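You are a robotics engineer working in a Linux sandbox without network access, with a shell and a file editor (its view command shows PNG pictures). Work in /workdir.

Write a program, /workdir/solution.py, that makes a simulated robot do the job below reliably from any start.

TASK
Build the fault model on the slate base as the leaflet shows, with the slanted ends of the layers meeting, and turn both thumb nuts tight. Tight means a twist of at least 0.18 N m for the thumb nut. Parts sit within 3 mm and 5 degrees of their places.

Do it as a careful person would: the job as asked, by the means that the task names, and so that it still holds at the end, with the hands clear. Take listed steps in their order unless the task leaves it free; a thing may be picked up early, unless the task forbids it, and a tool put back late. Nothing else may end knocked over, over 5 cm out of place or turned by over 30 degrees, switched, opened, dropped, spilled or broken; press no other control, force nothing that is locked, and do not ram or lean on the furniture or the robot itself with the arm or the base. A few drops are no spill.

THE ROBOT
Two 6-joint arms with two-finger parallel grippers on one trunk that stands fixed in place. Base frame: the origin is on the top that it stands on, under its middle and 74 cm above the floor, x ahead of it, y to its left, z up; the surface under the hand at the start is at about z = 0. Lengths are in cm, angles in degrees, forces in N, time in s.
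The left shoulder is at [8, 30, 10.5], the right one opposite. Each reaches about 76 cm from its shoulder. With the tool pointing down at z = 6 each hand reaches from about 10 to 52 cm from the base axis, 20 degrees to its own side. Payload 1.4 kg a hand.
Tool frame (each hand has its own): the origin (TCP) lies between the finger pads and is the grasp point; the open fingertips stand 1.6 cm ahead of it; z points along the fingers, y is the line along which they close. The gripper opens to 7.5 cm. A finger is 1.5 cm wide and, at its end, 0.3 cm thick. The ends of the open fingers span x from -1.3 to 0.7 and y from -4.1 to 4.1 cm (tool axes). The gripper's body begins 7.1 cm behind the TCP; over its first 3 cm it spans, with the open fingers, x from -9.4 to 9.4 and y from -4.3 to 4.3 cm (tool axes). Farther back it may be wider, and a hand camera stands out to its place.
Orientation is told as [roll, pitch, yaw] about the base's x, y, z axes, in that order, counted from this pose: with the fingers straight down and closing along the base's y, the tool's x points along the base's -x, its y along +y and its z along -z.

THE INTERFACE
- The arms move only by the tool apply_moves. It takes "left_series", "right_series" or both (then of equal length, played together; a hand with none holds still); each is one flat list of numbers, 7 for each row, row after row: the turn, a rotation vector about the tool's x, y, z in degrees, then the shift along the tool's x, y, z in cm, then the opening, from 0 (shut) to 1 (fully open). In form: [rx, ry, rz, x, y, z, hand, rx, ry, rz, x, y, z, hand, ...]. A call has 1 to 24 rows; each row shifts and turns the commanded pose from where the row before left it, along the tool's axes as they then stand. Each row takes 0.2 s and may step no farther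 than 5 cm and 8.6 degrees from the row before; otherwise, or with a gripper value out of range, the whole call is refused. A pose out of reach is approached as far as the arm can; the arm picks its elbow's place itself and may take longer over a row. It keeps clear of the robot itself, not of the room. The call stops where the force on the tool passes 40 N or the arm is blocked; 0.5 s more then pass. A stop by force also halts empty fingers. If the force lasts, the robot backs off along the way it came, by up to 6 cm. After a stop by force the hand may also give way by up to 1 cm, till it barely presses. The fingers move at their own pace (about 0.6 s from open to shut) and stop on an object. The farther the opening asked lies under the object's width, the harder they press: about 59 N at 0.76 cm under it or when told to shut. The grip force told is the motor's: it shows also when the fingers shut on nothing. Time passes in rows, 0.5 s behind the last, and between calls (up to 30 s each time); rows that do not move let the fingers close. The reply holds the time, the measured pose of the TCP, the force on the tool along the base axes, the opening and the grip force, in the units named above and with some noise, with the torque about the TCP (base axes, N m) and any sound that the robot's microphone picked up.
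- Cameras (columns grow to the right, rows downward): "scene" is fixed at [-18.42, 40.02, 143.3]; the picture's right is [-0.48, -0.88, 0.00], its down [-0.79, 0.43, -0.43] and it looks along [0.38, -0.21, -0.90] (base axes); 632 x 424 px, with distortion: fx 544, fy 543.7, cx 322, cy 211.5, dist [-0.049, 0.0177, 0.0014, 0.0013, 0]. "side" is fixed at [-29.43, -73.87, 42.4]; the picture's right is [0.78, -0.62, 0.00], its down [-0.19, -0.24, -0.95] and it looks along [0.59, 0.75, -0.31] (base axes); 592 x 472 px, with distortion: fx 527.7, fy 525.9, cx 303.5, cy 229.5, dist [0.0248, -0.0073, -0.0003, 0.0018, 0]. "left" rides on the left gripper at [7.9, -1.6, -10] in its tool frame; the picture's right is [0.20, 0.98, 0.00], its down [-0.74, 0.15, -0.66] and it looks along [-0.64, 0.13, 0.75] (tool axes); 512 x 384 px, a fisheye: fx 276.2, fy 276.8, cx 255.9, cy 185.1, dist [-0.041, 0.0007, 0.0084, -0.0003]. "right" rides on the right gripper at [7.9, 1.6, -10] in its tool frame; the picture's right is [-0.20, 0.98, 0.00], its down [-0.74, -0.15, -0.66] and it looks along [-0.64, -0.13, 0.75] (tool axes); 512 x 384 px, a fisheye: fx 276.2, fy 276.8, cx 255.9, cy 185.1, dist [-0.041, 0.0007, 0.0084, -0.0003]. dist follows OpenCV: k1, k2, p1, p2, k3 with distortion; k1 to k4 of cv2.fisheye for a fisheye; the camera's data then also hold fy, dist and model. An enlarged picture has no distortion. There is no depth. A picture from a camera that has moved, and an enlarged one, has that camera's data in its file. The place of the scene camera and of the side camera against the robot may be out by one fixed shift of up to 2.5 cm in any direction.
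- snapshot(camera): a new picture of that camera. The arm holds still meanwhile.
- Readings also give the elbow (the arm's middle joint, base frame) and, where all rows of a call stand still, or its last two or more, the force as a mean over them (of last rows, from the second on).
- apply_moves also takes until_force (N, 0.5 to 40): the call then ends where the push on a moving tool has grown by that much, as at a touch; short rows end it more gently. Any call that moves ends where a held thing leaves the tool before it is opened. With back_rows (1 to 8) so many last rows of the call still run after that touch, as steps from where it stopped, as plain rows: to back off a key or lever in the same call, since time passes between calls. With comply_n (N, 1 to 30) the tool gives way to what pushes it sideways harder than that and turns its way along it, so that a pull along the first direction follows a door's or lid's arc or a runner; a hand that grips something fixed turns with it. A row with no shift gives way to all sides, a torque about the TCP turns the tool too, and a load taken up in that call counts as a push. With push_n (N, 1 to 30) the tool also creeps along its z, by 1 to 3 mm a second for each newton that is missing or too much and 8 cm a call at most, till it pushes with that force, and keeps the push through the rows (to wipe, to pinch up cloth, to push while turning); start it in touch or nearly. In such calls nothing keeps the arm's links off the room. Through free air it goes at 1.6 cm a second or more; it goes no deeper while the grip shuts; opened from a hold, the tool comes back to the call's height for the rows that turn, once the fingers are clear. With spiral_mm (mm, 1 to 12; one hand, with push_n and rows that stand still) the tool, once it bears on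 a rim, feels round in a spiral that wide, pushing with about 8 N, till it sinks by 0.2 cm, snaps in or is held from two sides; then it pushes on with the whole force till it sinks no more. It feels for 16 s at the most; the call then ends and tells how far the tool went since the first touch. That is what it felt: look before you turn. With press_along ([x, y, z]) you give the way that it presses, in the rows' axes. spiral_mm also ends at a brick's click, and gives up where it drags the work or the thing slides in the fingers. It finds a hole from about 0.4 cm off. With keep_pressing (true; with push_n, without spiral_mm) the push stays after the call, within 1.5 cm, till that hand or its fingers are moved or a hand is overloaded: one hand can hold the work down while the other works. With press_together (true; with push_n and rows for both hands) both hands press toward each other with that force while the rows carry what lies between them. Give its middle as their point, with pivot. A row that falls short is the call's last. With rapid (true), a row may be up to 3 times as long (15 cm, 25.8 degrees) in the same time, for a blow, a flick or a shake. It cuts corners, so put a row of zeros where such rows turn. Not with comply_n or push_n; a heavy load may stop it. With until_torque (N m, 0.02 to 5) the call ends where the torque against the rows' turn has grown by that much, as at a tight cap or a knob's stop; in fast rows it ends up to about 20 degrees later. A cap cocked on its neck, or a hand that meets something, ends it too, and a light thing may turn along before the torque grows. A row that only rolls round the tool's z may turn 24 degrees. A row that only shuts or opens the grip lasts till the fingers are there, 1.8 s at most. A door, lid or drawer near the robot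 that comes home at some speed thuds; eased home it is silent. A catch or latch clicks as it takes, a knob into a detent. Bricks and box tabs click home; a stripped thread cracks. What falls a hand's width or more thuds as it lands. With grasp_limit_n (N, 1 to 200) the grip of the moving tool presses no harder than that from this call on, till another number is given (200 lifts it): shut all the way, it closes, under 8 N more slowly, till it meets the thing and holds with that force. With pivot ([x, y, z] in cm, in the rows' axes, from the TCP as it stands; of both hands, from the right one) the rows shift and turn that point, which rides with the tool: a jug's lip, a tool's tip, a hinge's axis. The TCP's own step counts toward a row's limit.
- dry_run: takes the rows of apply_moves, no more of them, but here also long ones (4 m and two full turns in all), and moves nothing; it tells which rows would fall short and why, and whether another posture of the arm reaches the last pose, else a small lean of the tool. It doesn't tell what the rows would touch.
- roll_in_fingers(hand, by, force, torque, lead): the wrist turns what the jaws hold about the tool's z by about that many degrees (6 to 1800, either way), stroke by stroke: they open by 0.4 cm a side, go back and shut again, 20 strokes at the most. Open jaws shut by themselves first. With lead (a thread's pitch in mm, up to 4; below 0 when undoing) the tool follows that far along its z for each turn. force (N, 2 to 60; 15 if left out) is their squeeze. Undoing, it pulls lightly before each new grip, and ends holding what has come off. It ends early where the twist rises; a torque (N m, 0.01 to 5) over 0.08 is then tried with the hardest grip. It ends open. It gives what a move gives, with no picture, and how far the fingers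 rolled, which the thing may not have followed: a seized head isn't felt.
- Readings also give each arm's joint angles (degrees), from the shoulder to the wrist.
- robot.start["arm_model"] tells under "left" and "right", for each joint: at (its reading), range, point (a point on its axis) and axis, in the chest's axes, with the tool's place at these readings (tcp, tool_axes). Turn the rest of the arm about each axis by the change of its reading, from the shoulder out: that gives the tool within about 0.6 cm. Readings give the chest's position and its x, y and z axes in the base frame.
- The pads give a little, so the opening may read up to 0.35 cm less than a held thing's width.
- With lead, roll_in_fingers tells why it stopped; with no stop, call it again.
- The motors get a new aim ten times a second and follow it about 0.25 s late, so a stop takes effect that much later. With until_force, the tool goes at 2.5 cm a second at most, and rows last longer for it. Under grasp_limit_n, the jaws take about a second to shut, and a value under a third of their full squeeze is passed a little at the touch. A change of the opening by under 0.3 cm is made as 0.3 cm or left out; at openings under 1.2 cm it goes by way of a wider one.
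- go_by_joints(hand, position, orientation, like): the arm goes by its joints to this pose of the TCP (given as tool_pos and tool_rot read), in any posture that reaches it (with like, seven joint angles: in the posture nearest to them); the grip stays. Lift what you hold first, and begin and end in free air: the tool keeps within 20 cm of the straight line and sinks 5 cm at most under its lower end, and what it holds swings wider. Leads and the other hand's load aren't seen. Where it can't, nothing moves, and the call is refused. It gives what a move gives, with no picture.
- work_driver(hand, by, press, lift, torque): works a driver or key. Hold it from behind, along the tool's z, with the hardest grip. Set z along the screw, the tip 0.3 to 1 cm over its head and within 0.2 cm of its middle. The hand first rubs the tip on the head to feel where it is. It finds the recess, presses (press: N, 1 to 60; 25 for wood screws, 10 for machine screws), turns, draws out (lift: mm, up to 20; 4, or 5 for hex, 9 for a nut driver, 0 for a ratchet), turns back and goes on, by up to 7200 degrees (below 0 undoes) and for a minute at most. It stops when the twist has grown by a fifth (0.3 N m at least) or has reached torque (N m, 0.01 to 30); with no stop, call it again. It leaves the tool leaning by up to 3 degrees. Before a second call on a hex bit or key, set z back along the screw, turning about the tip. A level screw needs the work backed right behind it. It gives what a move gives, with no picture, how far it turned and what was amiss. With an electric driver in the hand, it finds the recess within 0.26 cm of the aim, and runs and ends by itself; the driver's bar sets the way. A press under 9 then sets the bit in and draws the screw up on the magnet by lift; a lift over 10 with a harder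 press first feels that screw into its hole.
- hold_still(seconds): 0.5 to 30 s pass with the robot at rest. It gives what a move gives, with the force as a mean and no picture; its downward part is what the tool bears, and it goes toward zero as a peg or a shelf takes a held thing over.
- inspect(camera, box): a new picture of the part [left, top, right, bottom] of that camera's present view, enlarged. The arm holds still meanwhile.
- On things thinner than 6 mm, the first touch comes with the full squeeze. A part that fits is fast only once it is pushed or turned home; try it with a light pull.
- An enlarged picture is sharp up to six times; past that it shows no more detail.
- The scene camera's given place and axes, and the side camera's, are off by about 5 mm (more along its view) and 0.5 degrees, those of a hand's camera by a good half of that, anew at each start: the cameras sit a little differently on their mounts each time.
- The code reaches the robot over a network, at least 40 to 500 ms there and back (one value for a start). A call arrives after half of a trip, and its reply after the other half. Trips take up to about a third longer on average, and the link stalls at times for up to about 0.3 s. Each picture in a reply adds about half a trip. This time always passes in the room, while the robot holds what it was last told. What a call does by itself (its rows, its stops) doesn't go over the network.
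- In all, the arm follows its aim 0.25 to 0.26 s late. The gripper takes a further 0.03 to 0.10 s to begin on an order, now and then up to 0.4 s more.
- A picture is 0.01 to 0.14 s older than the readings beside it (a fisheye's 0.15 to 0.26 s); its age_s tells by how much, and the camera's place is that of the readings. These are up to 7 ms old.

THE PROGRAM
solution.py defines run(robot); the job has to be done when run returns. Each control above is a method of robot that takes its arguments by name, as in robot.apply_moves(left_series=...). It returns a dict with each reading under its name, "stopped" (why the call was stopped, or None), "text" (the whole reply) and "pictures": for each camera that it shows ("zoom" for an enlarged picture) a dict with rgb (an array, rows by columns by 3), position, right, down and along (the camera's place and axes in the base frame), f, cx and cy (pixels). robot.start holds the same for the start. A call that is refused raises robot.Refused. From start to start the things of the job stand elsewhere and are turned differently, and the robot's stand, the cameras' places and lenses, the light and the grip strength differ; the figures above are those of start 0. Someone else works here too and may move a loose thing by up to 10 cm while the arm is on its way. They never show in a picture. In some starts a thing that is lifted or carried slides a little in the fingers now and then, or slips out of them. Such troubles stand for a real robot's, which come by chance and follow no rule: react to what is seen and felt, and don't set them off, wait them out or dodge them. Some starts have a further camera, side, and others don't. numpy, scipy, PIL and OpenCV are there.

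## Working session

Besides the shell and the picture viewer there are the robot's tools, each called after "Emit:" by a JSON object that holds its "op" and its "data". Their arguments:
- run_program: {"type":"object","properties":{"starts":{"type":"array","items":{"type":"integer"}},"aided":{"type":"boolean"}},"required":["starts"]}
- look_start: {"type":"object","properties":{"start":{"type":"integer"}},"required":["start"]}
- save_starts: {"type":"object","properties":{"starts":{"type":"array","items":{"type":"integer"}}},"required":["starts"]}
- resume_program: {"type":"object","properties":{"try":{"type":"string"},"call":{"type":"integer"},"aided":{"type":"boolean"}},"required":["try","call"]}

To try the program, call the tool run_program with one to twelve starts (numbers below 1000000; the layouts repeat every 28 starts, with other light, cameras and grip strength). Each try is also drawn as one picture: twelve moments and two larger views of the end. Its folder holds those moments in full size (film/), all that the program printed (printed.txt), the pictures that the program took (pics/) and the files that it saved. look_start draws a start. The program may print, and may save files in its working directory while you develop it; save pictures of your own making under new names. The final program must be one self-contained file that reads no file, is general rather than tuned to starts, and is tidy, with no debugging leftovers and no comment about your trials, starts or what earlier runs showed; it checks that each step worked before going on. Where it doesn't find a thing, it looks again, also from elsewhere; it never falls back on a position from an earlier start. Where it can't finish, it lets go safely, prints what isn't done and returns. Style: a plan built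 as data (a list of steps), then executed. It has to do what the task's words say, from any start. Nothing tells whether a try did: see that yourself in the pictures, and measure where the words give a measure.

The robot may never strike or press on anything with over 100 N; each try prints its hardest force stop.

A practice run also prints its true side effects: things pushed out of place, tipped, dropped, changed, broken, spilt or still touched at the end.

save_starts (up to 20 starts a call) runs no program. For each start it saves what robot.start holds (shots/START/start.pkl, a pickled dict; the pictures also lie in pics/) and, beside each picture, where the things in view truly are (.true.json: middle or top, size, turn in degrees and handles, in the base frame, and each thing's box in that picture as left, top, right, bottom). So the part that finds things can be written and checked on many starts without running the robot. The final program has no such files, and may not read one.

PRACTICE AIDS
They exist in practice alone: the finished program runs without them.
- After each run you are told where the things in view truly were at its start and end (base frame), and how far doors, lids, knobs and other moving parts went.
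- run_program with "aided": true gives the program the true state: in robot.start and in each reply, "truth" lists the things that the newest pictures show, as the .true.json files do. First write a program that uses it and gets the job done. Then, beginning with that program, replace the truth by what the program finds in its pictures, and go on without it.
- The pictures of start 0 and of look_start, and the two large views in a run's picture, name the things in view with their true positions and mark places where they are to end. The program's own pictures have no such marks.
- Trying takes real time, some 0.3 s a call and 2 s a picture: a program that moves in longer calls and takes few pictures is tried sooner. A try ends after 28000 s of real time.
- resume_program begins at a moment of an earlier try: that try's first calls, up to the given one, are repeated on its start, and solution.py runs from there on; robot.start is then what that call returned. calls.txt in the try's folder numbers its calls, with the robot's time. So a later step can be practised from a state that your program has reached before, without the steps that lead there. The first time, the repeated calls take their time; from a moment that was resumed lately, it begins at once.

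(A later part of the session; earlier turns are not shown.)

Emit:
{"op": "run_program", "data": {"starts": [108,111,113,115,116,118,120,131], "aided": true}}

```text
start 108: the program ran to its end; ended at 2439 s after 1319 calls; force stops 0; side effects: none; picture: runs/030_start108/film.png
truly, at the start (base frame, cm): slate base middle [37.1, 5.5, 6.7], turned -95.0 degrees; pink layer middle [46.1, 28.3, 1.2], turned -83.0 degrees; red layer middle [14.4, -0.9, 0.8], turned 93.0 degrees; black layer middle [58.6, 46.2, 0.7], turned -126.0 degrees; blue layer middle [27.0, -19.1, 0.8], turned -55.0 degrees; cream layer middle [18.4, 52.7, 1.0], turned 7.0 degrees; green layer middle [14.6, -15.3, 0.7], turned 15.0 degrees; red layer middle [19.1, -36.3, 0.8], turned -149.0 degrees; black layer middle [38.4, 38.7, 0.7], turned -91.0 degrees; blue layer middle [32.0, -39.9, 0.8], turned 142.0 degrees; cream layer middle [20.8, 15.7, 1.0], turned -141.0 degrees; yellow layer middle [42.0, -26.8, 1.2], turned -111.0 degrees; green layer middle [26.5, 33.8, 0.7], turned -115.0 degrees; thumb nut middle [47.9, 13.5, 0.7], turned 88.0 degrees; thumb nut middle [25.1, 3.5, 0.7], turned 180.0 degrees; leaflet middle [62.7, -0.2, 13.3], turned -94.0 degrees
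truly, at the end (base frame, cm): slate base middle [37.1, 5.5, 6.7], turned -95.0 degrees; pink layer middle [37.5, 9.6, 3.4], turned -95.0 degrees; red layer middle [37.6, 10.3, 5.4], turned -95.0 degrees; black layer middle [37.7, 10.5, 6.8], turned -95.0 degrees; blue layer middle [37.6, 10.8, 8.3], turned -95.0 degrees; cream layer middle [37.7, 11.3, 10.1], turned -96.0 degrees; green layer middle [37.7, 11.7, 11.7], turned -96.0 degrees; red layer middle [36.5, -0.6, 3.0], turned -95.0 degrees; black layer middle [36.6, -0.2, 4.5], turned -95.0 degrees; blue layer middle [36.6, 0.1, 5.9], turned -95.0 degrees; cream layer middle [36.6, 0.6, 7.7], turned -94.0 degrees; yellow layer middle [36.7, 1.2, 11.0], turned -96.0 degrees; green layer middle [36.8, 1.5, 12.8], turned -97.0 degrees; thumb nut middle [24.0, 15.1, 0.7], turned 141.0 degrees; thumb nut middle [37.6, 10.7, 13.1], turned -158.0 degrees

start 111: the program ran to its end; ended at 1778 s after 1355 calls; force stops 0; side effects: none; picture: runs/030_start111/film.png
truly, at the start (base frame, cm): slate base middle [34.9, 22.4, 6.7], turned -93.0 degrees; pink layer middle [34.9, 47.9, 1.2], turned -105.0 degrees; red layer middle [15.1, -11.4, 0.8], turned 149.0 degrees; black layer middle [58.8, 57.5, 0.7], turned 147.0 degrees; blue layer middle [24.6, 0.4, 0.8], turned -93.0 degrees; cream layer middle [8.0, 54.5, 1.0], turned 137.0 degrees; green layer middle [15.5, -0.6, 0.7], turned 89.0 degrees; red layer middle [32.1, 2.4, 0.8], turned -105.0 degrees; black layer middle [17.4, 33.4, 0.7], turned -137.0 degrees; blue layer middle [45.0, -7.0, 0.8], turned -175.0 degrees; cream layer middle [19.5, 17.4, 1.0], turned 133.0 degrees; yellow layer middle [30.6, -18.9, 1.2], turned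 -37.0 degrees; green layer middle [46.8, 30.0, 0.7], turned 83.0 degrees; thumb nut middle [44.6, 12.8, 0.7], turned 146.0 degrees; thumb nut middle [38.7, 1.0, 0.7], turned -25.0 degrees; leaflet middle [61.8, 23.1, 13.3], turned -91.0 degrees
truly, at the end (base frame, cm): slate base middle [34.9, 22.4, 6.7], turned -93.0 degrees; pink layer middle [35.1, 26.4, 3.4], turned -93.0 degrees; red layer middle [35.1, 27.1, 5.4], turned -94.0 degrees; black layer middle [35.2, 27.5, 6.9], turned -93.0 degrees; blue layer middle [35.3, 27.8, 8.3], turned -93.0 degrees; cream layer middle [35.2, 28.1, 10.1], turned -93.0 degrees; green layer middle [35.2, 28.6, 11.8], turned -93.0 degrees; red layer middle [34.5, 16.2, 3.0], turned -93.0 degrees; black layer middle [49.8, 20.0, 1.4], turned -99.0 degrees; blue layer middle [41.4, 12.7, 2.6], turned -74.0 degrees; cream layer middle [34.7, 17.4, 7.0], turned -94.0 degrees; yellow layer middle [35.2, 2.4, 1.2], turned -118.0 degrees; green layer middle [46.8, 30.0, 0.7], turned 83.0 degrees; thumb nut middle [44.9, 12.9, 0.7], turned 148.0 degrees; thumb nut middle [38.4, -3.5, 1.0], turned -142.0 degrees; binding bar middle [21.4, -91.7, 4.7], turned -93.0 degrees

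start 113: the program ran to its end; ended at 1368 s after 853 calls; force stops 0; side effects: none; picture: runs/030_start113/film.png
truly, at the start (base frame, cm): slate base middle [39.1, -17.5, 6.7], turned -90.0 degrees; pink layer middle [19.0, -14.1, 1.2], turned 122.0 degrees; red layer middle [18.9, -28.4, 0.8], turned -164.0 degrees; black layer middle [43.7, 25.3, 0.7], turned 101.0 degrees; blue layer middle [24.0, -39.1, 0.8], turned -104.0 degrees; cream layer middle [22.5, 10.1, 1.0], turned -150.0 degrees; green layer middle [22.7, -68.9, 0.7], turned -65.0 degrees; red layer middle [20.4, -56.1, 0.8], turned -69.0 degrees; black layer middle [26.9, 21.8, 0.7], turned 74.0 degrees; blue layer middle [53.6, -50.2, 0.8], turned -108.0 degrees; cream layer middle [52.2, 11.8, 1.0], turned -116.0 degrees; yellow layer middle [40.3, -43.7, 1.2], turned -140.0 degrees; green layer middle [41.9, 8.7, 0.7], turned 106.0 degrees; thumb nut middle [11.5, 11.4, 0.7], turned -3.0 degrees; thumb nut middle [10.1, -6.8, 0.7], turned 109.0 degrees; leaflet middle [62.3, -19.9, 13.3], turned -79.0 degrees
truly, at the end (base frame, cm): slate base middle [39.1, -17.5, 6.7], turned -90.0 degrees; pink layer middle [39.0, -13.3, 3.4], turned -90.0 degrees; red layer middle [18.9, -28.4, 0.8], turned -164.0 degrees; black layer middle [39.1, -12.4, 5.3], turned -88.0 degrees; blue layer middle [39.0, -12.1, 6.7], turned -90.0 degrees; cream layer middle [25.4, 9.9, 1.0], turned 115.0 degrees; green layer middle [39.0, -11.2, 8.2], turned -90.0 degrees; red layer middle [20.4, -56.1, 0.8], turned -69.0 degrees; black layer middle [26.9, 21.8, 0.7], turned 74.0 degrees; blue layer middle [53.6, -50.2, 0.8], turned -108.0 degrees; cream layer middle [52.2, 11.8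, 1.0], turned -116.0 degrees; yellow layer middle [40.3, -43.7, 1.2], turned -140.0 degrees; green layer middle [41.9, 8.7, 0.7], turned 106.0 degrees; thumb nut middle [11.5, 11.4, 0.7], turned -3.0 degrees; thumb nut middle [10.1, -6.8, 0.7], turned 109.0 degrees

start 115: the program ran to its end; ended at 2160 s after 1320 calls; force stops 0; side effects: none; picture: runs/030_start115/film.png
truly, at the start (base frame, cm): slate base middle [36.4, 7.2, 6.7], turned 91.0 degrees; pink layer middle [51.6, 40.2, 1.2], turned 170.0 degrees; red layer middle [24.9, -39.1, 0.8], turned 119.0 degrees; black layer middle [33.6, 36.7, 0.7], turned 164.0 degrees; blue layer middle [22.1, 1.5, 0.8], turned -24.0 degrees; cream layer middle [15.1, 52.5, 1.0], turned -61.0 degrees; green layer middle [43.5, -26.9, 0.7], turned -77.0 degrees; red layer middle [20.5, -11.6, 0.8], turned 107.0 degrees; black layer middle [36.4, 57.4, 0.7], turned -109.0 degrees; blue layer middle [42.8, -13.5, 0.8], turned 85.0 degrees; cream layer middle [47.3, 8.4, 1.0], turned 81.0 degrees; yellow layer middle [34.5, -17.3, 1.2], turned -82.0 degrees; green layer middle [7.9, 13.2, 0.7], turned -24.0 degrees; thumb nut middle [26.1, 24.8, 0.7], turned -134.0 degrees; thumb nut middle [21.9, -20.1, 0.7], turned -20.0 degrees; leaflet middle [61.9, 7.8, 13.3], turned -90.0 degrees
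truly, at the end (base frame, cm): slate base middle [36.4, 7.2, 6.7], turned 91.0 degrees; pink layer middle [36.5, 3.2, 3.4], turned 90.0 degrees; red layer middle [36.4, 2.6, 5.4], turned 90.0 degrees; black layer middle [36.4, 2.1, 6.9], turned 91.0 degrees; blue layer middle [33.4, -8.3, 2.1], turned -9.0 degrees; cream layer middle [36.4, 1.5, 8.5], turned 92.0 degrees; green layer middle [36.5, 1.1, 10.2], turned 92.0 degrees; red layer middle [36.3, 13.4, 3.0], turned 91.0 degrees; black layer middle [36.2, 13.1, 4.5], turned 91.0 degrees; blue layer middle [43.1, -1.4, 3.0], turned 82.0 degrees; cream layer middle [47.3, 8.4, 1.0], turned 81.0 degrees; yellow layer middle [34.5, -17.3, 1.2], turned -82.0 degrees; green layer middle [7.9, 13.2, 0.7], turned -24.0 degrees; thumb nut middle [26.1, 24.8, 0.7], turned -134.0 degrees; thumb nut middle [21.9, -20.1, 0.7], turned -20.0 degrees

start 116: the program ran to its end; ended at 2853 s after 1782 calls; force stops 0; side effects: none; picture: runs/030_start116/film.png
truly, at the start (base frame, cm): slate base middle [40.4, 14.2, 6.7], turned -92.0 degrees; pink layer middle [25.2, 47.0, 1.2], turned 5.0 degrees; red layer middle [32.7, -25.1, 0.8], turned 152.0 degrees; black layer middle [49.4, 61.6, 0.7], turned 162.0 degrees; blue layer middle [26.0, -2.3, 0.8], turned -145.0 degrees; cream layer middle [25.7, 70.8, 1.0], turned -56.0 degrees; green layer middle [39.6, -6.3, 0.7], turned 12.0 degrees; red layer middle [12.2, -7.3, 0.8], turned -161.0 degrees; black layer middle [10.3, 52.2, 0.7], turned 174.0 degrees; blue layer middle [47.7, -22.3, 0.8], turned -9.0 degrees; cream layer middle [24.6, 34.3, 1.0], turned -123.0 degrees; yellow layer middle [25.2, 16.9, 1.2], turned 54.0 degrees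; green layer middle [42.1, 46.0, 0.7], turned -92.0 degrees; thumb nut middle [11.4, 46.1, 0.7], turned 84.0 degrees; thumb nut middle [13.4, 8.1, 0.7], turned 39.0 degrees; leaflet middle [58.9, 32.6, 13.3], turned -86.0 degrees
truly, at the end (base frame, cm): slate base middle [40.4, 14.2, 6.7], turned -92.0 degrees; pink layer middle [40.6, 18.3, 3.4], turned -92.0 degrees; red layer middle [40.6, 18.9, 5.4], turned -92.0 degrees; black layer middle [40.6, 19.2, 6.9], turned -92.0 degrees; blue layer middle [40.6, 19.5, 8.3], turned -93.0 degrees; cream layer middle [40.6, 20.0, 10.1], turned -92.0 degrees; green layer middle [40.7, 20.5, 11.8], turned -93.0 degrees; red layer middle [37.3, 7.9, 3.0], turned -101.0 degrees; black layer middle [40.2, 8.4, 4.4], turned -92.0 degrees; blue layer middle [40.2, 8.7, 5.9], turned -92.0 degrees; cream layer middle [40.3, 9.2, 7.7], turned -92.0 degrees; yellow layer middle [40.3, 9.8, 11.9], turned -92.0 degrees; green layer middle [26.9, -9.0, 0.7], turned 136.0 degrees; thumb nut middle [11.4, 46.1, 0.7], turned 84.0 degrees; thumb nut middle [13.4, 8.1, 0.7], turned 39.0 degrees; leaflet middle [58.9, 32.6, 13.3], turned -86.0 degrees

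start 118: the program ran to its end; ended at 1617 s after 919 calls; force stops 0; side effects: none; picture: runs/030_start118/film.png
truly, at the start (base frame, cm): slate base middle [35.6, 10.3, 6.7], turned -91.0 degrees; pink layer middle [38.4, 33.0, 1.2], turned -12.0 degrees; red layer middle [50.9, -40.9, 0.8], turned 111.0 degrees; black layer middle [51.9, 44.6, 0.7], turned 108.0 degrees; blue layer middle [27.4, -9.4, 0.8], turned 14.0 degrees; cream layer middle [17.7, 48.0, 1.0], turned 20.0 degrees; green layer middle [15.2, -22.5, 0.7], turned -179.0 degrees; red layer middle [51.4, -21.7, 0.8], turned -114.0 degrees; black layer middle [23.4, 35.2, 0.7], turned -161.0 degrees; blue layer middle [32.5, -20.9, 0.8], turned -97.0 degrees; cream layer middle [14.0, 15.6, 1.0], turned 121.0 degrees; yellow layer middle [21.8, -35.1, 1.2], turned 27.0 degrees; green layer middle [46.6, 20.7, 0.7], turned -89.0 degrees; thumb nut middle [39.9, 40.0, 0.7], turned 16.0 degrees; thumb nut middle [42.7, -10.8, 0.7], turned 176.0 degrees; leaflet middle [60.9, 7.9, 13.3], turned -93.0 degrees
truly, at the end (base frame, cm): slate base middle [35.6, 10.3, 6.7], turned -91.0 degrees; pink layer middle [35.7, 14.4, 3.4], turned -92.0 degrees; red layer middle [50.9, -40.9, 0.8], turned 111.0 degrees; black layer middle [35.7, 15.4, 5.3], turned -92.0 degrees; blue layer middle [35.8, 15.6, 6.7], turned -91.0 degrees; cream layer middle [35.8, 16.0, 8.5], turned -90.0 degrees; green layer middle [15.2, -22.5, 0.7], turned -179.0 degrees; red layer middle [51.4, -21.7, 0.8], turned -114.0 degrees; black layer middle [23.4, 35.2, 0.7], turned -161.0 degrees; blue layer middle [32.5, -20.9, 0.8], turned -97.0 degrees; cream layer middle [14.0, 15.6, 1.0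], turned 121.0 degrees; yellow layer middle [21.8, -35.1, 1.2], turned 27.0 degrees; green layer middle [46.6, 20.7, 0.7], turned -89.0 degrees; thumb nut middle [39.9, 40.0, 0.7], turned 16.0 degrees; thumb nut middle [42.7, -10.8, 0.7], turned 176.0 degrees

start 120: the program ran to its end; ended at 2029 s after 1488 calls; force stops 0; side effects: none; picture: runs/030_start120/film.png
truly, at the start (base frame, cm): slate base middle [36.8, 20.1, 6.7], turned -97.0 degrees; pink layer middle [31.6, 52.8, 1.2], turned -113.0 degrees; red layer middle [30.3, -22.5, 0.8], turned 120.0 degrees; black layer middle [53.5, 56.3, 0.7], turned -124.0 degrees; blue layer middle [59.3, -17.7, 0.8], turned 133.0 degrees; cream layer middle [14.2, 49.3, 1.0], turned -13.0 degrees; green layer middle [9.6, -6.8, 0.7], turned 164.0 degrees; red layer middle [33.5, -4.1, 0.8], turned -82.0 degrees; black layer middle [16.8, 59.5, 0.7], turned -12.0 degrees; blue layer middle [15.4, 3.1, 0.8], turned 24.0 degrees; cream layer middle [20.6, 30.4, 1.0], turned -162.0 degrees; yellow layer middle [44.0, -4.0, 1.2], turned -98.0 degrees; green layer middle [41.3, 43.7, 0.7], turned 82.0 degrees; thumb nut middle [23.0, 15.3, 0.7], turned -77.0 degrees; thumb nut middle [30.3, 39.5, 0.7], turned 125.0 degrees; leaflet middle [63.7, 21.6, 13.3], turned -95.0 degrees
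truly, at the end (base frame, cm): slate base middle [36.8, 20.1, 6.7], turned -97.0 degrees; pink layer middle [27.1, 27.0, 2.3], turned -112.0 degrees; red layer middle [41.9, 5.7, 3.1], turned -106.0 degrees; black layer middle [32.5, 27.1, 2.9], turned -107.0 degrees; blue layer middle [37.5, 25.4, 3.8], turned -97.0 degrees; cream layer middle [14.2, 49.3, 1.0], turned -13.0 degrees; green layer middle [9.6, -6.8, 0.7], turned 164.0 degrees; red layer middle [33.5, -4.1, 0.8], turned -82.0 degrees; black layer middle [16.8, 59.5, 0.7], turned -12.0 degrees; blue layer middle [15.4, 3.1, 0.8], turned 24.0 degrees; cream layer middle [20.5, 30.4, 1.0], turned -162.0 degrees; yellow layer middle [44.0, -4.0, 1.2], turned -98.0 degrees; green layer middle [41.3, 43.7, 0.7], turned 82.0 degrees; thumb nut middle [23.0, 15.3, 0.7], turned -77.0 degrees; thumb nut middle [30.3, 39.5, 0.7], turned 125.0 degrees

start 131: the program ran to its end; ended at 1927 s after 1443 calls; force stops 0; side effects: none; picture: runs/030_start131/film.png
truly, at the start (base frame, cm): slate base middle [36.8, -3.1, 6.7], turned -85.0 degrees; pink layer middle [29.1, 20.2, 1.2], turned -94.0 degrees; red layer middle [18.9, -45.5, 0.8], turned -103.0 degrees; black layer middle [50.5, 29.8, 0.7], turned 99.0 degrees; blue layer middle [23.3, -32.1, 0.8], turned -163.0 degrees; cream layer middle [40.3, 48.1, 1.0], turned -48.0 degrees; green layer middle [42.7, -27.9, 0.7], turned 113.0 degrees; red layer middle [21.2, -5.8, 0.8], turned -76.0 degrees; black layer middle [52.1, 45.6, 0.7], turned -52.0 degrees; blue layer middle [57.0, -33.6, 0.8], turned -113.0 degrees; cream layer middle [18.2, 24.4, 1.0], turned -85.0 degrees; yellow layer middle [40.1, -41.2, 1.2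], turned -75.0 degrees; green layer middle [41.8, 23.3, 0.7], turned -96.0 degrees; thumb nut middle [25.9, -14.8, 0.7], turned -174.0 degrees; thumb nut middle [49.3, 7.4, 0.7], turned -7.0 degrees; leaflet middle [63.7, -0.4, 13.3], turned -90.0 degrees
truly, at the end (base frame, cm): slate base middle [36.8, -3.1, 6.7], turned -85.0 degrees; pink layer middle [51.8, 3.3, 2.0], turned -96.0 degrees; red layer middle [36.3, 1.6, 3.0], turned -86.0 degrees; black layer middle [36.3, 1.9, 4.5], turned -86.0 degrees; blue layer middle [36.4, 2.3, 5.9], turned -85.0 degrees; cream layer middle [40.3, 48.1, 1.0], turned -48.0 degrees; green layer middle [42.7, -27.9, 0.7], turned 113.0 degrees; red layer middle [21.2, -5.8, 0.8], turned -76.0 degrees; black layer middle [52.1, 45.6, 0.7], turned -52.0 degrees; blue layer middle [57.0, -33.6, 0.8], turned -113.0 degrees; cream layer middle [18.2, 24.4, 1.0], turned -85.0 degrees; yellow layer middle [40.1, -41.2, 1.2], turned -75.0 degrees; green layer middle [41.8, 23.3, 0.7], turned -96.0 degrees; thumb nut middle [25.9, -14.8, 0.7], turned -174.0 degrees; thumb nut middle [49.3, 7.4, 0.7], turned -7.0 degrees
```

```bash
cd /workdir && ls && ls runs | tail -30 && grep -E "DROP|LANDED|TROUBLE|SKIPPED" runs/030_*/log.txt | cut -c1-220
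```

```text
__pycache__
ba.py
build.sh
col.py
dev.py
ed.py
fake.py
final.py
guard.pkl
guard3.pkl
log.txt
mont.py
pics
plan_test.py
runs
shots
solution.py
src
src_024
src_029
start0
stats.py
summ.sh
t_cal.py
t_fail.py
t_find.py
t_guard.py
t_guard2.py
t_guard3.py
t_guard4.py
t_room.py
tab.py
tl.py
024_start89
024_start90
024_start91
024_start92
024_start93
024_start94
024_start95
026_start26
027_start26
028_start26
029_start100
029_start101
029_start102
029_start103
029_start104
029_start106
029_start107
029_start110
029_start96
029_start97
029_start98
029_start99
030_start108
030_start111
030_start113
030_start115
030_start116
030_start118
030_start120
030_start131
runs/030_start108/log.txt:DROP left pink layer [45.42 31.05  9.16] rel [-26.26   5.75   9.16]
runs/030_start108/log.txt:TROUBLE 170.3 the left arm was stopped: the held thing left the tool
runs/030_start108/log.txt:LANDED left pink layer [([44.9, 27.9, 1.2], -80.0, 0)] found True
runs/030_start108/log.txt:DROP left red layer [14.58 -0.42  6.22] rel [  8.14 -21.87   6.22]
runs/030_start108/log.txt:TROUBLE 272.9 the left arm was stopped: the held thing left the tool
runs/030_start108/log.txt:LANDED left red layer [([14.4, -0.2, 0.8], 134.0, 0)] found True
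runs/030_start108/log.txt:DROP left cream layer [38.59 14.86 18.23] rel [-9.38  0.52 18.23]
runs/030_start108/log.txt:TROUBLE 569.5 the left arm was stopped: the held thing left the tool
runs/030_start108/log.txt:LANDED left cream layer [([51.4, 23.3, 1.0], -77.0, 180)] found True
runs/030_start108/log.txt:DROP right red layer [36.38 -3.55  9.86] rel [9.2  0.11 9.86]
runs/030_start108/log.txt:TROUBLE 827.9 the right arm was stopped: the held thing left the tool
runs/030_start108/log.txt:LANDED right red layer [([36.5, -0.6, 3.0], -95.0, 0)] found True
runs/030_start108/log.txt:DROP right blue layer [ 36.02 -33.79   9.22] rel [39.32  2.7   9.22]
runs/030_start108/log.txt:TROUBLE 995.1 the right arm was stopped: the held thing left the tool
runs/030_start108/log.txt:LANDED right blue layer [([33.6, -37.0, 0.8], 156.0, 0)] found True
runs/030_start108/log.txt:DROP right cream layer [36.65 -0.34 14.2 ] rel [ 5.98  0.07 14.2 ]
runs/030_start108/log.txt:TROUBLE 1106.1 the right arm was stopped: the held thing left the tool
runs/030_start108/log.txt:LANDED right cream layer [([36.6, 0.6, 7.7], -94.0, 0)] found True
runs/030_start108/log.txt:DROP right yellow layer [ 41.09 -28.37   6.38] rel [33.44  7.22  6.38]
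runs/030_start108/log.txt:TROUBLE 1154.9 the right arm was stopped: the held thing left the tool
runs/030_start108/log.txt:LANDED right yellow layer [([41.2, -26.7, 1.2], -108.0, 0)] found True
runs/030_start108/log.txt:TROUBLE 1216.4 the right yellow layer is not in its place
runs/030_start108/log.txt:TROUBLE 1385.8 not found: right yellow layer
runs/030_start108/log.txt:SKIPPED put the right yellow layer on its rods
runs/030_start108/log.txt:DROP right green layer [36.71 -0.52 14.65] rel [ 6.14  0.14 14.65]
runs/030_start108/log.txt:TROUBLE 1485.1 the right arm was stopped: the held thing left the tool
runs/030_start108/log.txt:LANDED right green layer [([23.9, -15.2, 0.7], 136.0, 0)] found True
runs/030_start108/log.txt:TROUBLE 1656.6 the right green layer is not in its place
runs/030_start108/log.txt:TROUBLE 1839.0 not found: right green layer
runs/030_start108/log.txt:SKIPPED put the right green layer on its rods
runs/030_start108/log.txt:DROP thumb nut [41.48  2.58 17.12] rel [ 2.6   4.58 17.12]
runs/030_start108/log.txt:TROUBLE 2142.6 the left arm was stopped: the held thing left the tool
runs/030_start108/log.txt:LANDED thumb nut [([48.0, -5.3, 0.7], -60.0, 180), ([37.6, 10.7, 13.1], -158.0, 0)] found True
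runs/030_start108/log.txt:TROUBLE 2273.7 the nut doesn't go onto its rod
runs/030_start108/log.txt:TROUBLE 2395.4 the nut doesn't go onto its rod
runs/030_start108/log.txt:SKIPPED screw the right thumb nut tight
runs/030_start111/log.txt:DROP left pink layer [37.81 43.11  9.68] rel [-21.01   1.52   9.68]
runs/030_start111/log.txt:TROUBLE 177.8 the left arm was stopped: the held thing left the tool
runs/030_start111/log.txt:LANDED left pink layer [([38.0, 42.5, 1.2], -56.0, 0)] found True
runs/030_start111/log.txt:DROP left red layer [22.69 -9.01  8.23] rel [ 31.95 -10.33   8.23]
runs/030_start111/log.txt:TROUBLE 287.0 the left arm was stopped: the held thing left the tool
runs/030_start111/log.txt:LANDED left red layer [([15.6, -11.8, 0.8], -180.0, 0)] found True
runs/030_start111/log.txt:DROP left blue layer [35.42 29.95  9.74] rel [-7.82 -0.    9.74]
runs/030_start111/log.txt:TROUBLE 496.7 the left arm was stopped: the held thing left the tool
runs/030_start111/log.txt:LANDED left blue layer [([23.5, 27.1, 0.8], 70.0, 0)] found True
runs/030_start111/log.txt:DROP left cream layer [ 9.53 53.46  6.64] rel [-29.67 -27.34   6.64]
runs/030_start111/log.txt:TROUBLE 596.4 the left arm was stopped: the held thing left the tool
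runs/030_start111/log.txt:LANDED left cream layer [([7.6, 54.0, 1.0], 137.0, 0)] found False
runs/030_start111/log.txt:DROP left green layer [25.72 14.42 16.89] rel [ 8.29 -8.77 16.89]
runs/030_start111/log.txt:TROUBLE 732.0 the left arm was stopped: the held thing left the tool
runs/030_start111/log.txt:LANDED left green layer [([23.3, 9.7, 0.7], -143.0, 0)] found True
runs/030_start111/log.txt:DROP right black layer [41.2  23.13 20.29] rel [-1.36  6.14 20.29]
runs/030_start111/log.txt:TROUBLE 919.1 the left arm was stopped: the held thing left the tool
runs/030_start111/log.txt:LANDED right black layer [([49.8, 20.0, 1.4], -99.0, 8)] found False
runs/030_start111/log.txt:TROUBLE 989.0 the right black layer is not as it seemed
runs/030_start111/log.txt:TROUBLE 1068.0 the right black layer is not as it seemed
runs/030_start111/log.txt:SKIPPED put the right black layer on its rods
runs/030_start111/log.txt:DROP right blue layer [35.77 11.02 18.05] rel [11.06  1.48 18.05]
runs/030_start111/log.txt:TROUBLE 1115.8 the right arm was stopped: the held thing left the tool
runs/030_start111/log.txt:LANDED right blue layer [([41.2, 12.8, 2.6], -79.0, 32)] found False
runs/030_start111/log.txt:TROUBLE 1230.7 the right blue layer is out of reach
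runs/030_start111/log.txt:TROUBLE 1347.7 the right blue layer is out of reach
runs/030_start111/log.txt:SKIPPED put the right blue layer on its rods
runs/030_start111/log.txt:DROP right cream layer [32.63  3.74 15.63] rel [18.52 -1.22 15.63]
runs/030_start111/log.txt:TROUBLE 1451.0 the right arm was stopped: the held thing left the tool
runs/030_start111/log.txt:LANDED right cream layer [([33.6, 2.8, 1.0], -136.0, 0)] found True
runs/030_start111/log.txt:TROUBLE 1510.4 the right arm was stopped: out of reach
runs/030_start111/log.txt:TROUBLE 1612.2 the right cream layer is not in its place
runs/030_start111/log.txt:SKIPPED put the right cream layer on its rods
runs/030_start111/log.txt:TROUBLE 1639.9 the right yellow layer is not as it seemed
runs/030_start111/log.txt:DROP right yellow layer [36.85  3.56 17.91] rel [18.42  3.01 17.91]
runs/030_start111/log.txt:TROUBLE 1725.3 the right arm was stopped: the held thing left the tool
runs/030_start111/log.txt:LANDED right yellow layer [([35.2, 2.4, 1.2], -118.0, 0)] found True
runs/030_start111/log.txt:TROUBLE 1754.3 Traceback (most recent call last):
runs/030_start111/log.txt:SKIPPED put the right yellow layer on its rods
runs/030_start113/log.txt:TROUBLE 120.5 the left pink layer is not as it seemed
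runs/030_start113/log.txt:DROP left pink layer [22.63 -9.21  6.85] rel [ -8.2  -16.54   6.85]
runs/030_start113/log.txt:TROUBLE 157.2 the right arm was stopped: the held thing left the tool
runs/030_start113/log.txt:LANDED left pink layer [([20.4, -9.9, 1.2], -146.0, 0)] found True
runs/030_start113/log.txt:TROUBLE 241.0 the right arm was stopped: stopped in row 1 (right hand): the arm was blocked (forearm on something outside); the commanded pose is now the measured one
runs/030_start113/log.txt:TROUBLE 266.6 the right arm was stopped: stopped in row 1 (right hand): the arm was blocked; the commanded pose is now the measured one
runs/030_start113/log.txt:TROUBLE 295.5 something is in the way beside the left red layer
runs/030_start113/log.txt:SKIPPED put the left red layer on its rods
runs/030_start113/log.txt:TROUBLE 379.1 the left black layer is not in its place
runs/030_start113/log.txt:TROUBLE 586.5 not found: left black layer
runs/030_start113/log.txt:TROUBLE 807.3 not found: left black layer
runs/030_start113/log.txt:SKIPPED put the left black layer on its rods
runs/030_start113/log.txt:TROUBLE 844.2 the right arm was stopped: stopped in row 4 (right hand): the held thing left the tool; the commanded pose is now the measured one
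runs/030_start113/log.txt:DROP left blue layer [ 24.01 -15.09   6.44] rel [ -2.33 -15.21   6.44]
runs/030_start113/log.txt:TROUBLE 889.4 the right arm was stopped: the held thing left the tool
runs/030_start113/log.txt:LANDED left blue layer [([25.3, -17.7, 0.8], -114.0, 0)] found True
runs/030_start113/log.txt:DROP left cream layer [38.6  -7.49 18.02] rel [-9.86 -0.61 18.02]
runs/030_start113/log.txt:TROUBLE 1047.0 the left arm was stopped: the held thing left the tool
runs/030_start113/log.txt:LANDED left cream layer [([25.4, 9.9, 1.0], 115.0, 180)] found True
runs/030_start113/log.txt:TROUBLE 1074.2 the left cream layer is not as it seemed
runs/030_start113/log.txt:TROUBLE 1113.0 the left cream layer is not as it seemed
runs/030_start113/log.txt:SKIPPED put the left cream layer on its rods
runs/030_start113/log.txt:DROP left green layer [ 30.83 -53.02   8.4 ] rel [35.62 -8.56  8.4 ]
runs/030_start113/log.txt:TROUBLE 1171.4 the right arm was stopped: the held thing left the tool
runs/030_start113/log.txt:LANDED left green layer [([28.8, -58.7, 0.7], -54.0, 0)] found True
runs/030_start113/log.txt:TROUBLE 1216.7 something lies under the left green layer
runs/030_start113/log.txt:TROUBLE 1352.2 the left green layer is not in its place
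runs/030_start113/log.txt:SKIPPED put the left green layer on its rods
runs/030_start115/log.txt:DROP left pink layer [36.58 -1.52 13.9 ] rel [-8.93 -0.17 13.9 ]
runs/030_start115/log.txt:TROUBLE 199.1 the right arm was stopped: the held thing left the tool
runs/030_start115/log.txt:LANDED left pink layer [([36.5, 3.2, 3.4], 90.0, 0)] found True
runs/030_start115/log.txt:DROP left blue layer [34.61 -8.33 16.05] rel [-15.66   1.98  16.05]
runs/030_start115/log.txt:TROUBLE 435.6 the right arm was stopped: the held thing left the tool
runs/030_start115/log.txt:LANDED left blue layer [([33.4, -8.3, 2.1], -9.0, 39)] found False
runs/030_start115/log.txt:TROUBLE 649.5 not found: left blue layer
runs/030_start115/log.txt:TROUBLE 867.9 not found: left blue layer
runs/030_start115/log.txt:SKIPPED put the left blue layer on its rods
runs/030_start115/log.txt:TROUBLE 984.4 the left cream layer is not in its place
runs/030_start115/log.txt:TROUBLE 1197.7 not found: left cream layer
runs/030_start115/log.txt:TROUBLE 1413.5 not found: left cream layer
runs/030_start115/log.txt:SKIPPED put the left cream layer on its rods
runs/030_start115/log.txt:TROUBLE 1480.2 the left green layer is not in its place
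runs/030_start115/log.txt:TROUBLE 1700.7 not found: left green layer
runs/030_start115/log.txt:TROUBLE 1929.8 not found: left green layer
runs/030_start115/log.txt:SKIPPED put the left green layer on its rods
runs/030_start115/log.txt:DROP right blue layer [41.9   3.03 17.96] rel [-4.48 -5.49 17.96]
runs/030_start115/log.txt:TROUBLE 2124.4 the left arm was stopped: the held thing left the tool
runs/030_start115/log.txt:LANDED right blue layer [([43.1, -1.4, 3.0], 82.0, 3)] found True
runs/030_start115/log.txt:TROUBLE 2135.6 the right blue layer is out of reach
runs/030_start115/log.txt:TROUBLE 2148.4 the right blue layer is out of reach
runs/030_start115/log.txt:SKIPPED put the right blue layer on its rods
runs/030_start116/log.txt:DROP left pink layer [28.32 48.22  6.45] rel [-33.58 -13.44   6.45]
runs/030_start116/log.txt:TROUBLE 174.8 the left arm was stopped: the held thing left the tool
runs/030_start116/log.txt:LANDED left pink layer [([26.0, 48.2, 1.2], -2.0, 0)] found True
runs/030_start116/log.txt:DROP left red layer [ 33.02 -24.96   7.15] rel [39.35 -5.73  7.15]
runs/030_start116/log.txt:TROUBLE 272.5 the right arm was stopped: the held thing left the tool
runs/030_start116/log.txt:LANDED left red layer [([33.0, -24.3, 0.8], 176.0, 0)] found True
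runs/030_start116/log.txt:DROP left black layer [48.83 61.77  6.5 ] rel [-47.87   6.42   6.5 ]
runs/030_start116/log.txt:TROUBLE 405.2 the left arm was stopped: the held thing left the tool
runs/030_start116/log.txt:LANDED left black layer [([49.2, 61.4, 0.7], 160.0, 0)] found True
runs/030_start116/log.txt:TROUBLE 422.5 the left black layer is not as it seemed
runs/030_start116/log.txt:DROP left blue layer [26.12 -2.28  6.14] rel [ 16.9  -13.53   6.14]
runs/030_start116/log.txt:TROUBLE 573.7 the left arm was stopped: the held thing left the tool
runs/030_start116/log.txt:LANDED left blue layer [([25.9, -2.3, 0.8], -144.0, 0)] found True
runs/030_start116/log.txt:DROP left cream layer [33.81 27.82 16.39] rel [-13.49  -7.09  16.39]
runs/030_start116/log.txt:TROUBLE 719.5 the left arm was stopped: the held thing left the tool
runs/030_start116/log.txt:LANDED left cream layer [([37.2, 34.3, 1.0], -157.0, 180)] found True
runs/030_start116/log.txt:DROP right red layer [36.63  4.75 18.92] rel [ 9.45 -3.29 18.92]
runs/030_start116/log.txt:TROUBLE 927.4 the right arm was stopped: the held thing left the tool
runs/030_start116/log.txt:LANDED right red layer [([37.3, 7.9, 3.0], -101.0, 0)] found False
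runs/030_start116/log.txt:TROUBLE 1090.9 not found: right red layer
runs/030_start116/log.txt:TROUBLE 1255.6 not found: right red layer
runs/030_start116/log.txt:SKIPPED put the right red layer on its rods
runs/030_start116/log.txt:DROP right black layer [24.    1.85  3.97] rel [ 12.88 -15.79   3.97]
runs/030_start116/log.txt:TROUBLE 1336.6 the right arm was stopped: the held thing left the tool
runs/030_start116/log.txt:LANDED right black layer [([27.0, 3.1, 0.7], -162.0, 0)] found True
runs/030_start116/log.txt:TROUBLE 1400.8 the right black layer is not in its place
runs/030_start116/log.txt:TROUBLE 1644.0 not found: right black layer
runs/030_start116/log.txt:SKIPPED put the right black layer on its rods
runs/030_start116/log.txt:DROP right blue layer [40.1   8.1   9.43] rel [5.95 0.03 9.43]
runs/030_start116/log.txt:TROUBLE 1756.3 the right arm was stopped: the held thing left the tool
runs/030_start116/log.txt:LANDED right blue layer [([40.2, 8.7, 5.9], -92.0, 3)] found True
runs/030_start116/log.txt:DROP right cream layer [20.45 25.8   3.79] rel [-10.9  -20.35   3.79]
runs/030_start116/log.txt:TROUBLE 1883.3 the right arm was stopped: the held thing left the tool
runs/030_start116/log.txt:LANDED right cream layer [([20.9, 27.0, 1.0], -98.0, 0)] found True
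runs/030_start116/log.txt:DROP right yellow layer [34.35 11.45 18.2 ] rel [ 2.86 -5.88 18.2 ]
runs/030_start116/log.txt:TROUBLE 2065.1 the right arm was stopped: the held thing left the tool
runs/030_start116/log.txt:LANDED right yellow layer [([23.8, 15.5, 1.2], -114.0, 180)] found True
runs/030_start116/log.txt:TROUBLE 2156.5 the right yellow layer is not in its place
runs/030_start116/log.txt:TROUBLE 2404.1 not found: right yellow layer
runs/030_start116/log.txt:SKIPPED put the right yellow layer on its rods
runs/030_start116/log.txt:DROP right green layer [27.59 26.88  6.96] rel [-12.28 -13.28   6.96]
runs/030_start116/log.txt:TROUBLE 2457.2 the left arm was stopped: the held thing left the tool
runs/030_start116/log.txt:LANDED right green layer [([29.3, 32.5, 0.7], -90.0, 0)] found True
runs/030_start116/log.txt:TROUBLE 2623.8 the right green layer doesn't go onto its rods
runs/030_start116/log.txt:TROUBLE 2799.1 the right green layer doesn't go onto its rods
runs/030_start116/log.txt:SKIPPED put the right green layer on its rods
runs/030_start118/log.txt:TROUBLE 130.2 the right hand's camera doesn't find the base
runs/030_start118/log.txt:DROP left pink layer [35.83 20.83 15.  ] rel [-9.3  -0.15 15.  ]
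runs/030_start118/log.txt:TROUBLE 314.5 the left arm was stopped: the held thing left the tool
runs/030_start118/log.txt:LANDED left pink layer [([24.9, 26.0, 1.2], 38.0, 0)] found True
runs/030_start118/log.txt:TROUBLE 442.9 the left red layer is not as it seemed
runs/030_start118/log.txt:TROUBLE 466.2 the left red layer is not as it seemed
runs/030_start118/log.txt:TROUBLE 489.4 the left red layer is not as it seemed
runs/030_start118/log.txt:SKIPPED put the left red layer on its rods
runs/030_start118/log.txt:DROP left black layer [51.86 45.19  3.7 ] rel [-34.08  15.42   3.7 ]
runs/030_start118/log.txt:TROUBLE 528.1 the left arm was stopped: the held thing left the tool
runs/030_start118/log.txt:LANDED left black layer [([51.8, 44.6, 0.7], 108.0, 0)] found True
runs/030_start118/log.txt:TROUBLE 597.1 the left black layer is not in its place
runs/030_start118/log.txt:TROUBLE 787.8 the left black layer is not as it seemed
runs/030_start118/log.txt:SKIPPED put the left black layer on its rods
runs/030_start118/log.txt:DROP left blue layer [35.67 17.81 13.48] rel [-6.34 -0.12 13.48]
runs/030_start118/log.txt:TROUBLE 875.8 the left arm was stopped: the held thing left the tool
runs/030_start118/log.txt:LANDED left blue layer [([35.8, 15.6, 6.7], -91.0, 0)] found True
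runs/030_start118/log.txt:TROUBLE 922.0 the left blue layer is not in its place
runs/030_start118/log.txt:TROUBLE 1254.2 not found: left blue layer
runs/030_start118/log.txt:SKIPPED put the left blue layer on its rods
runs/030_start118/log.txt:TROUBLE 1270.8 the left cream layer is not as it seemed
runs/030_start118/log.txt:DROP left cream layer [35.62 18.37 13.76] rel [-6.91 -0.22 13.76]
runs/030_start118/log.txt:TROUBLE 1404.6 the left arm was stopped: the held thing left the tool
runs/030_start118/log.txt:LANDED left cream layer [([35.8, 16.0, 8.5], -90.0, 0)] found True
runs/030_start118/log.txt:TROUBLE 1480.6 the left green layer is not as it seemed
runs/030_start118/log.txt:TROUBLE 1531.9 the left green layer is not as it seemed
runs/030_start118/log.txt:TROUBLE 1585.4 the left green layer is not as it seemed
runs/030_start118/log.txt:SKIPPED put the left green layer on its rods
runs/030_start120/log.txt:DROP left pink layer [30.66 31.7  17.02] rel [-10.77  -7.84  17.02]
runs/030_start120/log.txt:TROUBLE 226.2 the left arm was stopped: the held thing left the tool
runs/030_start120/log.txt:LANDED left pink layer [([27.0, 27.1, 2.4], -121.0, 156)] found False
runs/030_start120/log.txt:TROUBLE 408.9 not found: left pink layer
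runs/030_start120/log.txt:TROUBLE 589.7 not found: left pink layer
runs/030_start120/log.txt:SKIPPED put the left pink layer on its rods
runs/030_start120/log.txt:DROP left red layer [42.81 13.39 16.75] rel [ 5.88  6.64 16.75]
runs/030_start120/log.txt:TROUBLE 665.5 the left arm was stopped: the held thing left the tool
runs/030_start120/log.txt:LANDED left red layer [([41.9, 5.7, 3.1], -106.0, 3)] found True
runs/030_start120/log.txt:TROUBLE 692.1 the left red layer is not as it seemed
runs/030_start120/log.txt:TROUBLE 722.1 the left red layer is not as it seemed
runs/030_start120/log.txt:SKIPPED put the left red layer on its rods
runs/030_start120/log.txt:DROP left black layer [33.18 26.79 17.9 ] rel [-6.19 -4.66 17.9 ]
runs/030_start120/log.txt:TROUBLE 798.9 the left arm was stopped: the held thing left the tool
runs/030_start120/log.txt:LANDED left black layer [([32.5, 27.1, 2.9], -107.0, 0)] found False
runs/030_start120/log.txt:TROUBLE 1095.3 not found: left black layer
runs/030_start120/log.txt:TROUBLE 1415.9 not found: left black layer
runs/030_start120/log.txt:SKIPPED put the left black layer on its rods
runs/030_start120/log.txt:DROP left blue layer [ 41.09 -13.36   7.11] rel [32.59  8.5   7.11]
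runs/030_start120/log.txt:TROUBLE 1560.9 the left arm was stopped: the held thing left the tool
runs/030_start120/log.txt:LANDED left blue layer [([39.6, -16.9, 0.8], -96.0, 0)] found True
runs/030_start120/log.txt:TROUBLE 1648.2 the left blue layer is not in its place
runs/030_start120/log.txt:TROUBLE 1990.0 not found: left blue layer
runs/030_start120/log.txt:SKIPPED put the left blue layer on its rods
runs/030_start131/log.txt:DROP left pink layer [37.05  7.32 18.12] rel [-10.22   1.06  18.12]
runs/030_start131/log.txt:TROUBLE 150.2 the left arm was stopped: the held thing left the tool
runs/030_start131/log.txt:LANDED left pink layer [([51.8, 3.3, 2.0], -96.0, 24)] found False
runs/030_start131/log.txt:TROUBLE 304.7 not found: left pink layer
runs/030_start131/log.txt:TROUBLE 461.4 not found: left pink layer
runs/030_start131/log.txt:SKIPPED put the left pink layer on its rods
runs/030_start131/log.txt:DROP left red layer [35.95  5.14 14.8 ] rel [-8.13 -0.21 14.8 ]
runs/030_start131/log.txt:TROUBLE 550.4 the left arm was stopped: the held thing left the tool
runs/030_start131/log.txt:LANDED left red layer [([36.3, 1.6, 11.2], -86.0, 5)] found True
runs/030_start131/log.txt:TROUBLE 576.4 the left red layer is not in its place
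runs/030_start131/log.txt:TROUBLE 771.3 not found: left red layer
runs/030_start131/log.txt:SKIPPED put the left red layer on its rods
runs/030_start131/log.txt:TROUBLE 841.3 the left black layer is not in its place
runs/030_start131/log.txt:TROUBLE 1070.2 not found: left black layer
runs/030_start131/log.txt:TROUBLE 1302.4 not found: left black layer
runs/030_start131/log.txt:SKIPPED put the left black layer on its rods
runs/030_start131/log.txt:TROUBLE 1418.1 the left blue layer is not in its place
runs/030_start131/log.txt:TROUBLE 1659.3 not found: left blue layer
runs/030_start131/log.txt:TROUBLE 1903.3 not found: left blue layer
runs/030_start131/log.txt:SKIPPED put the left blue layer on its rods
```

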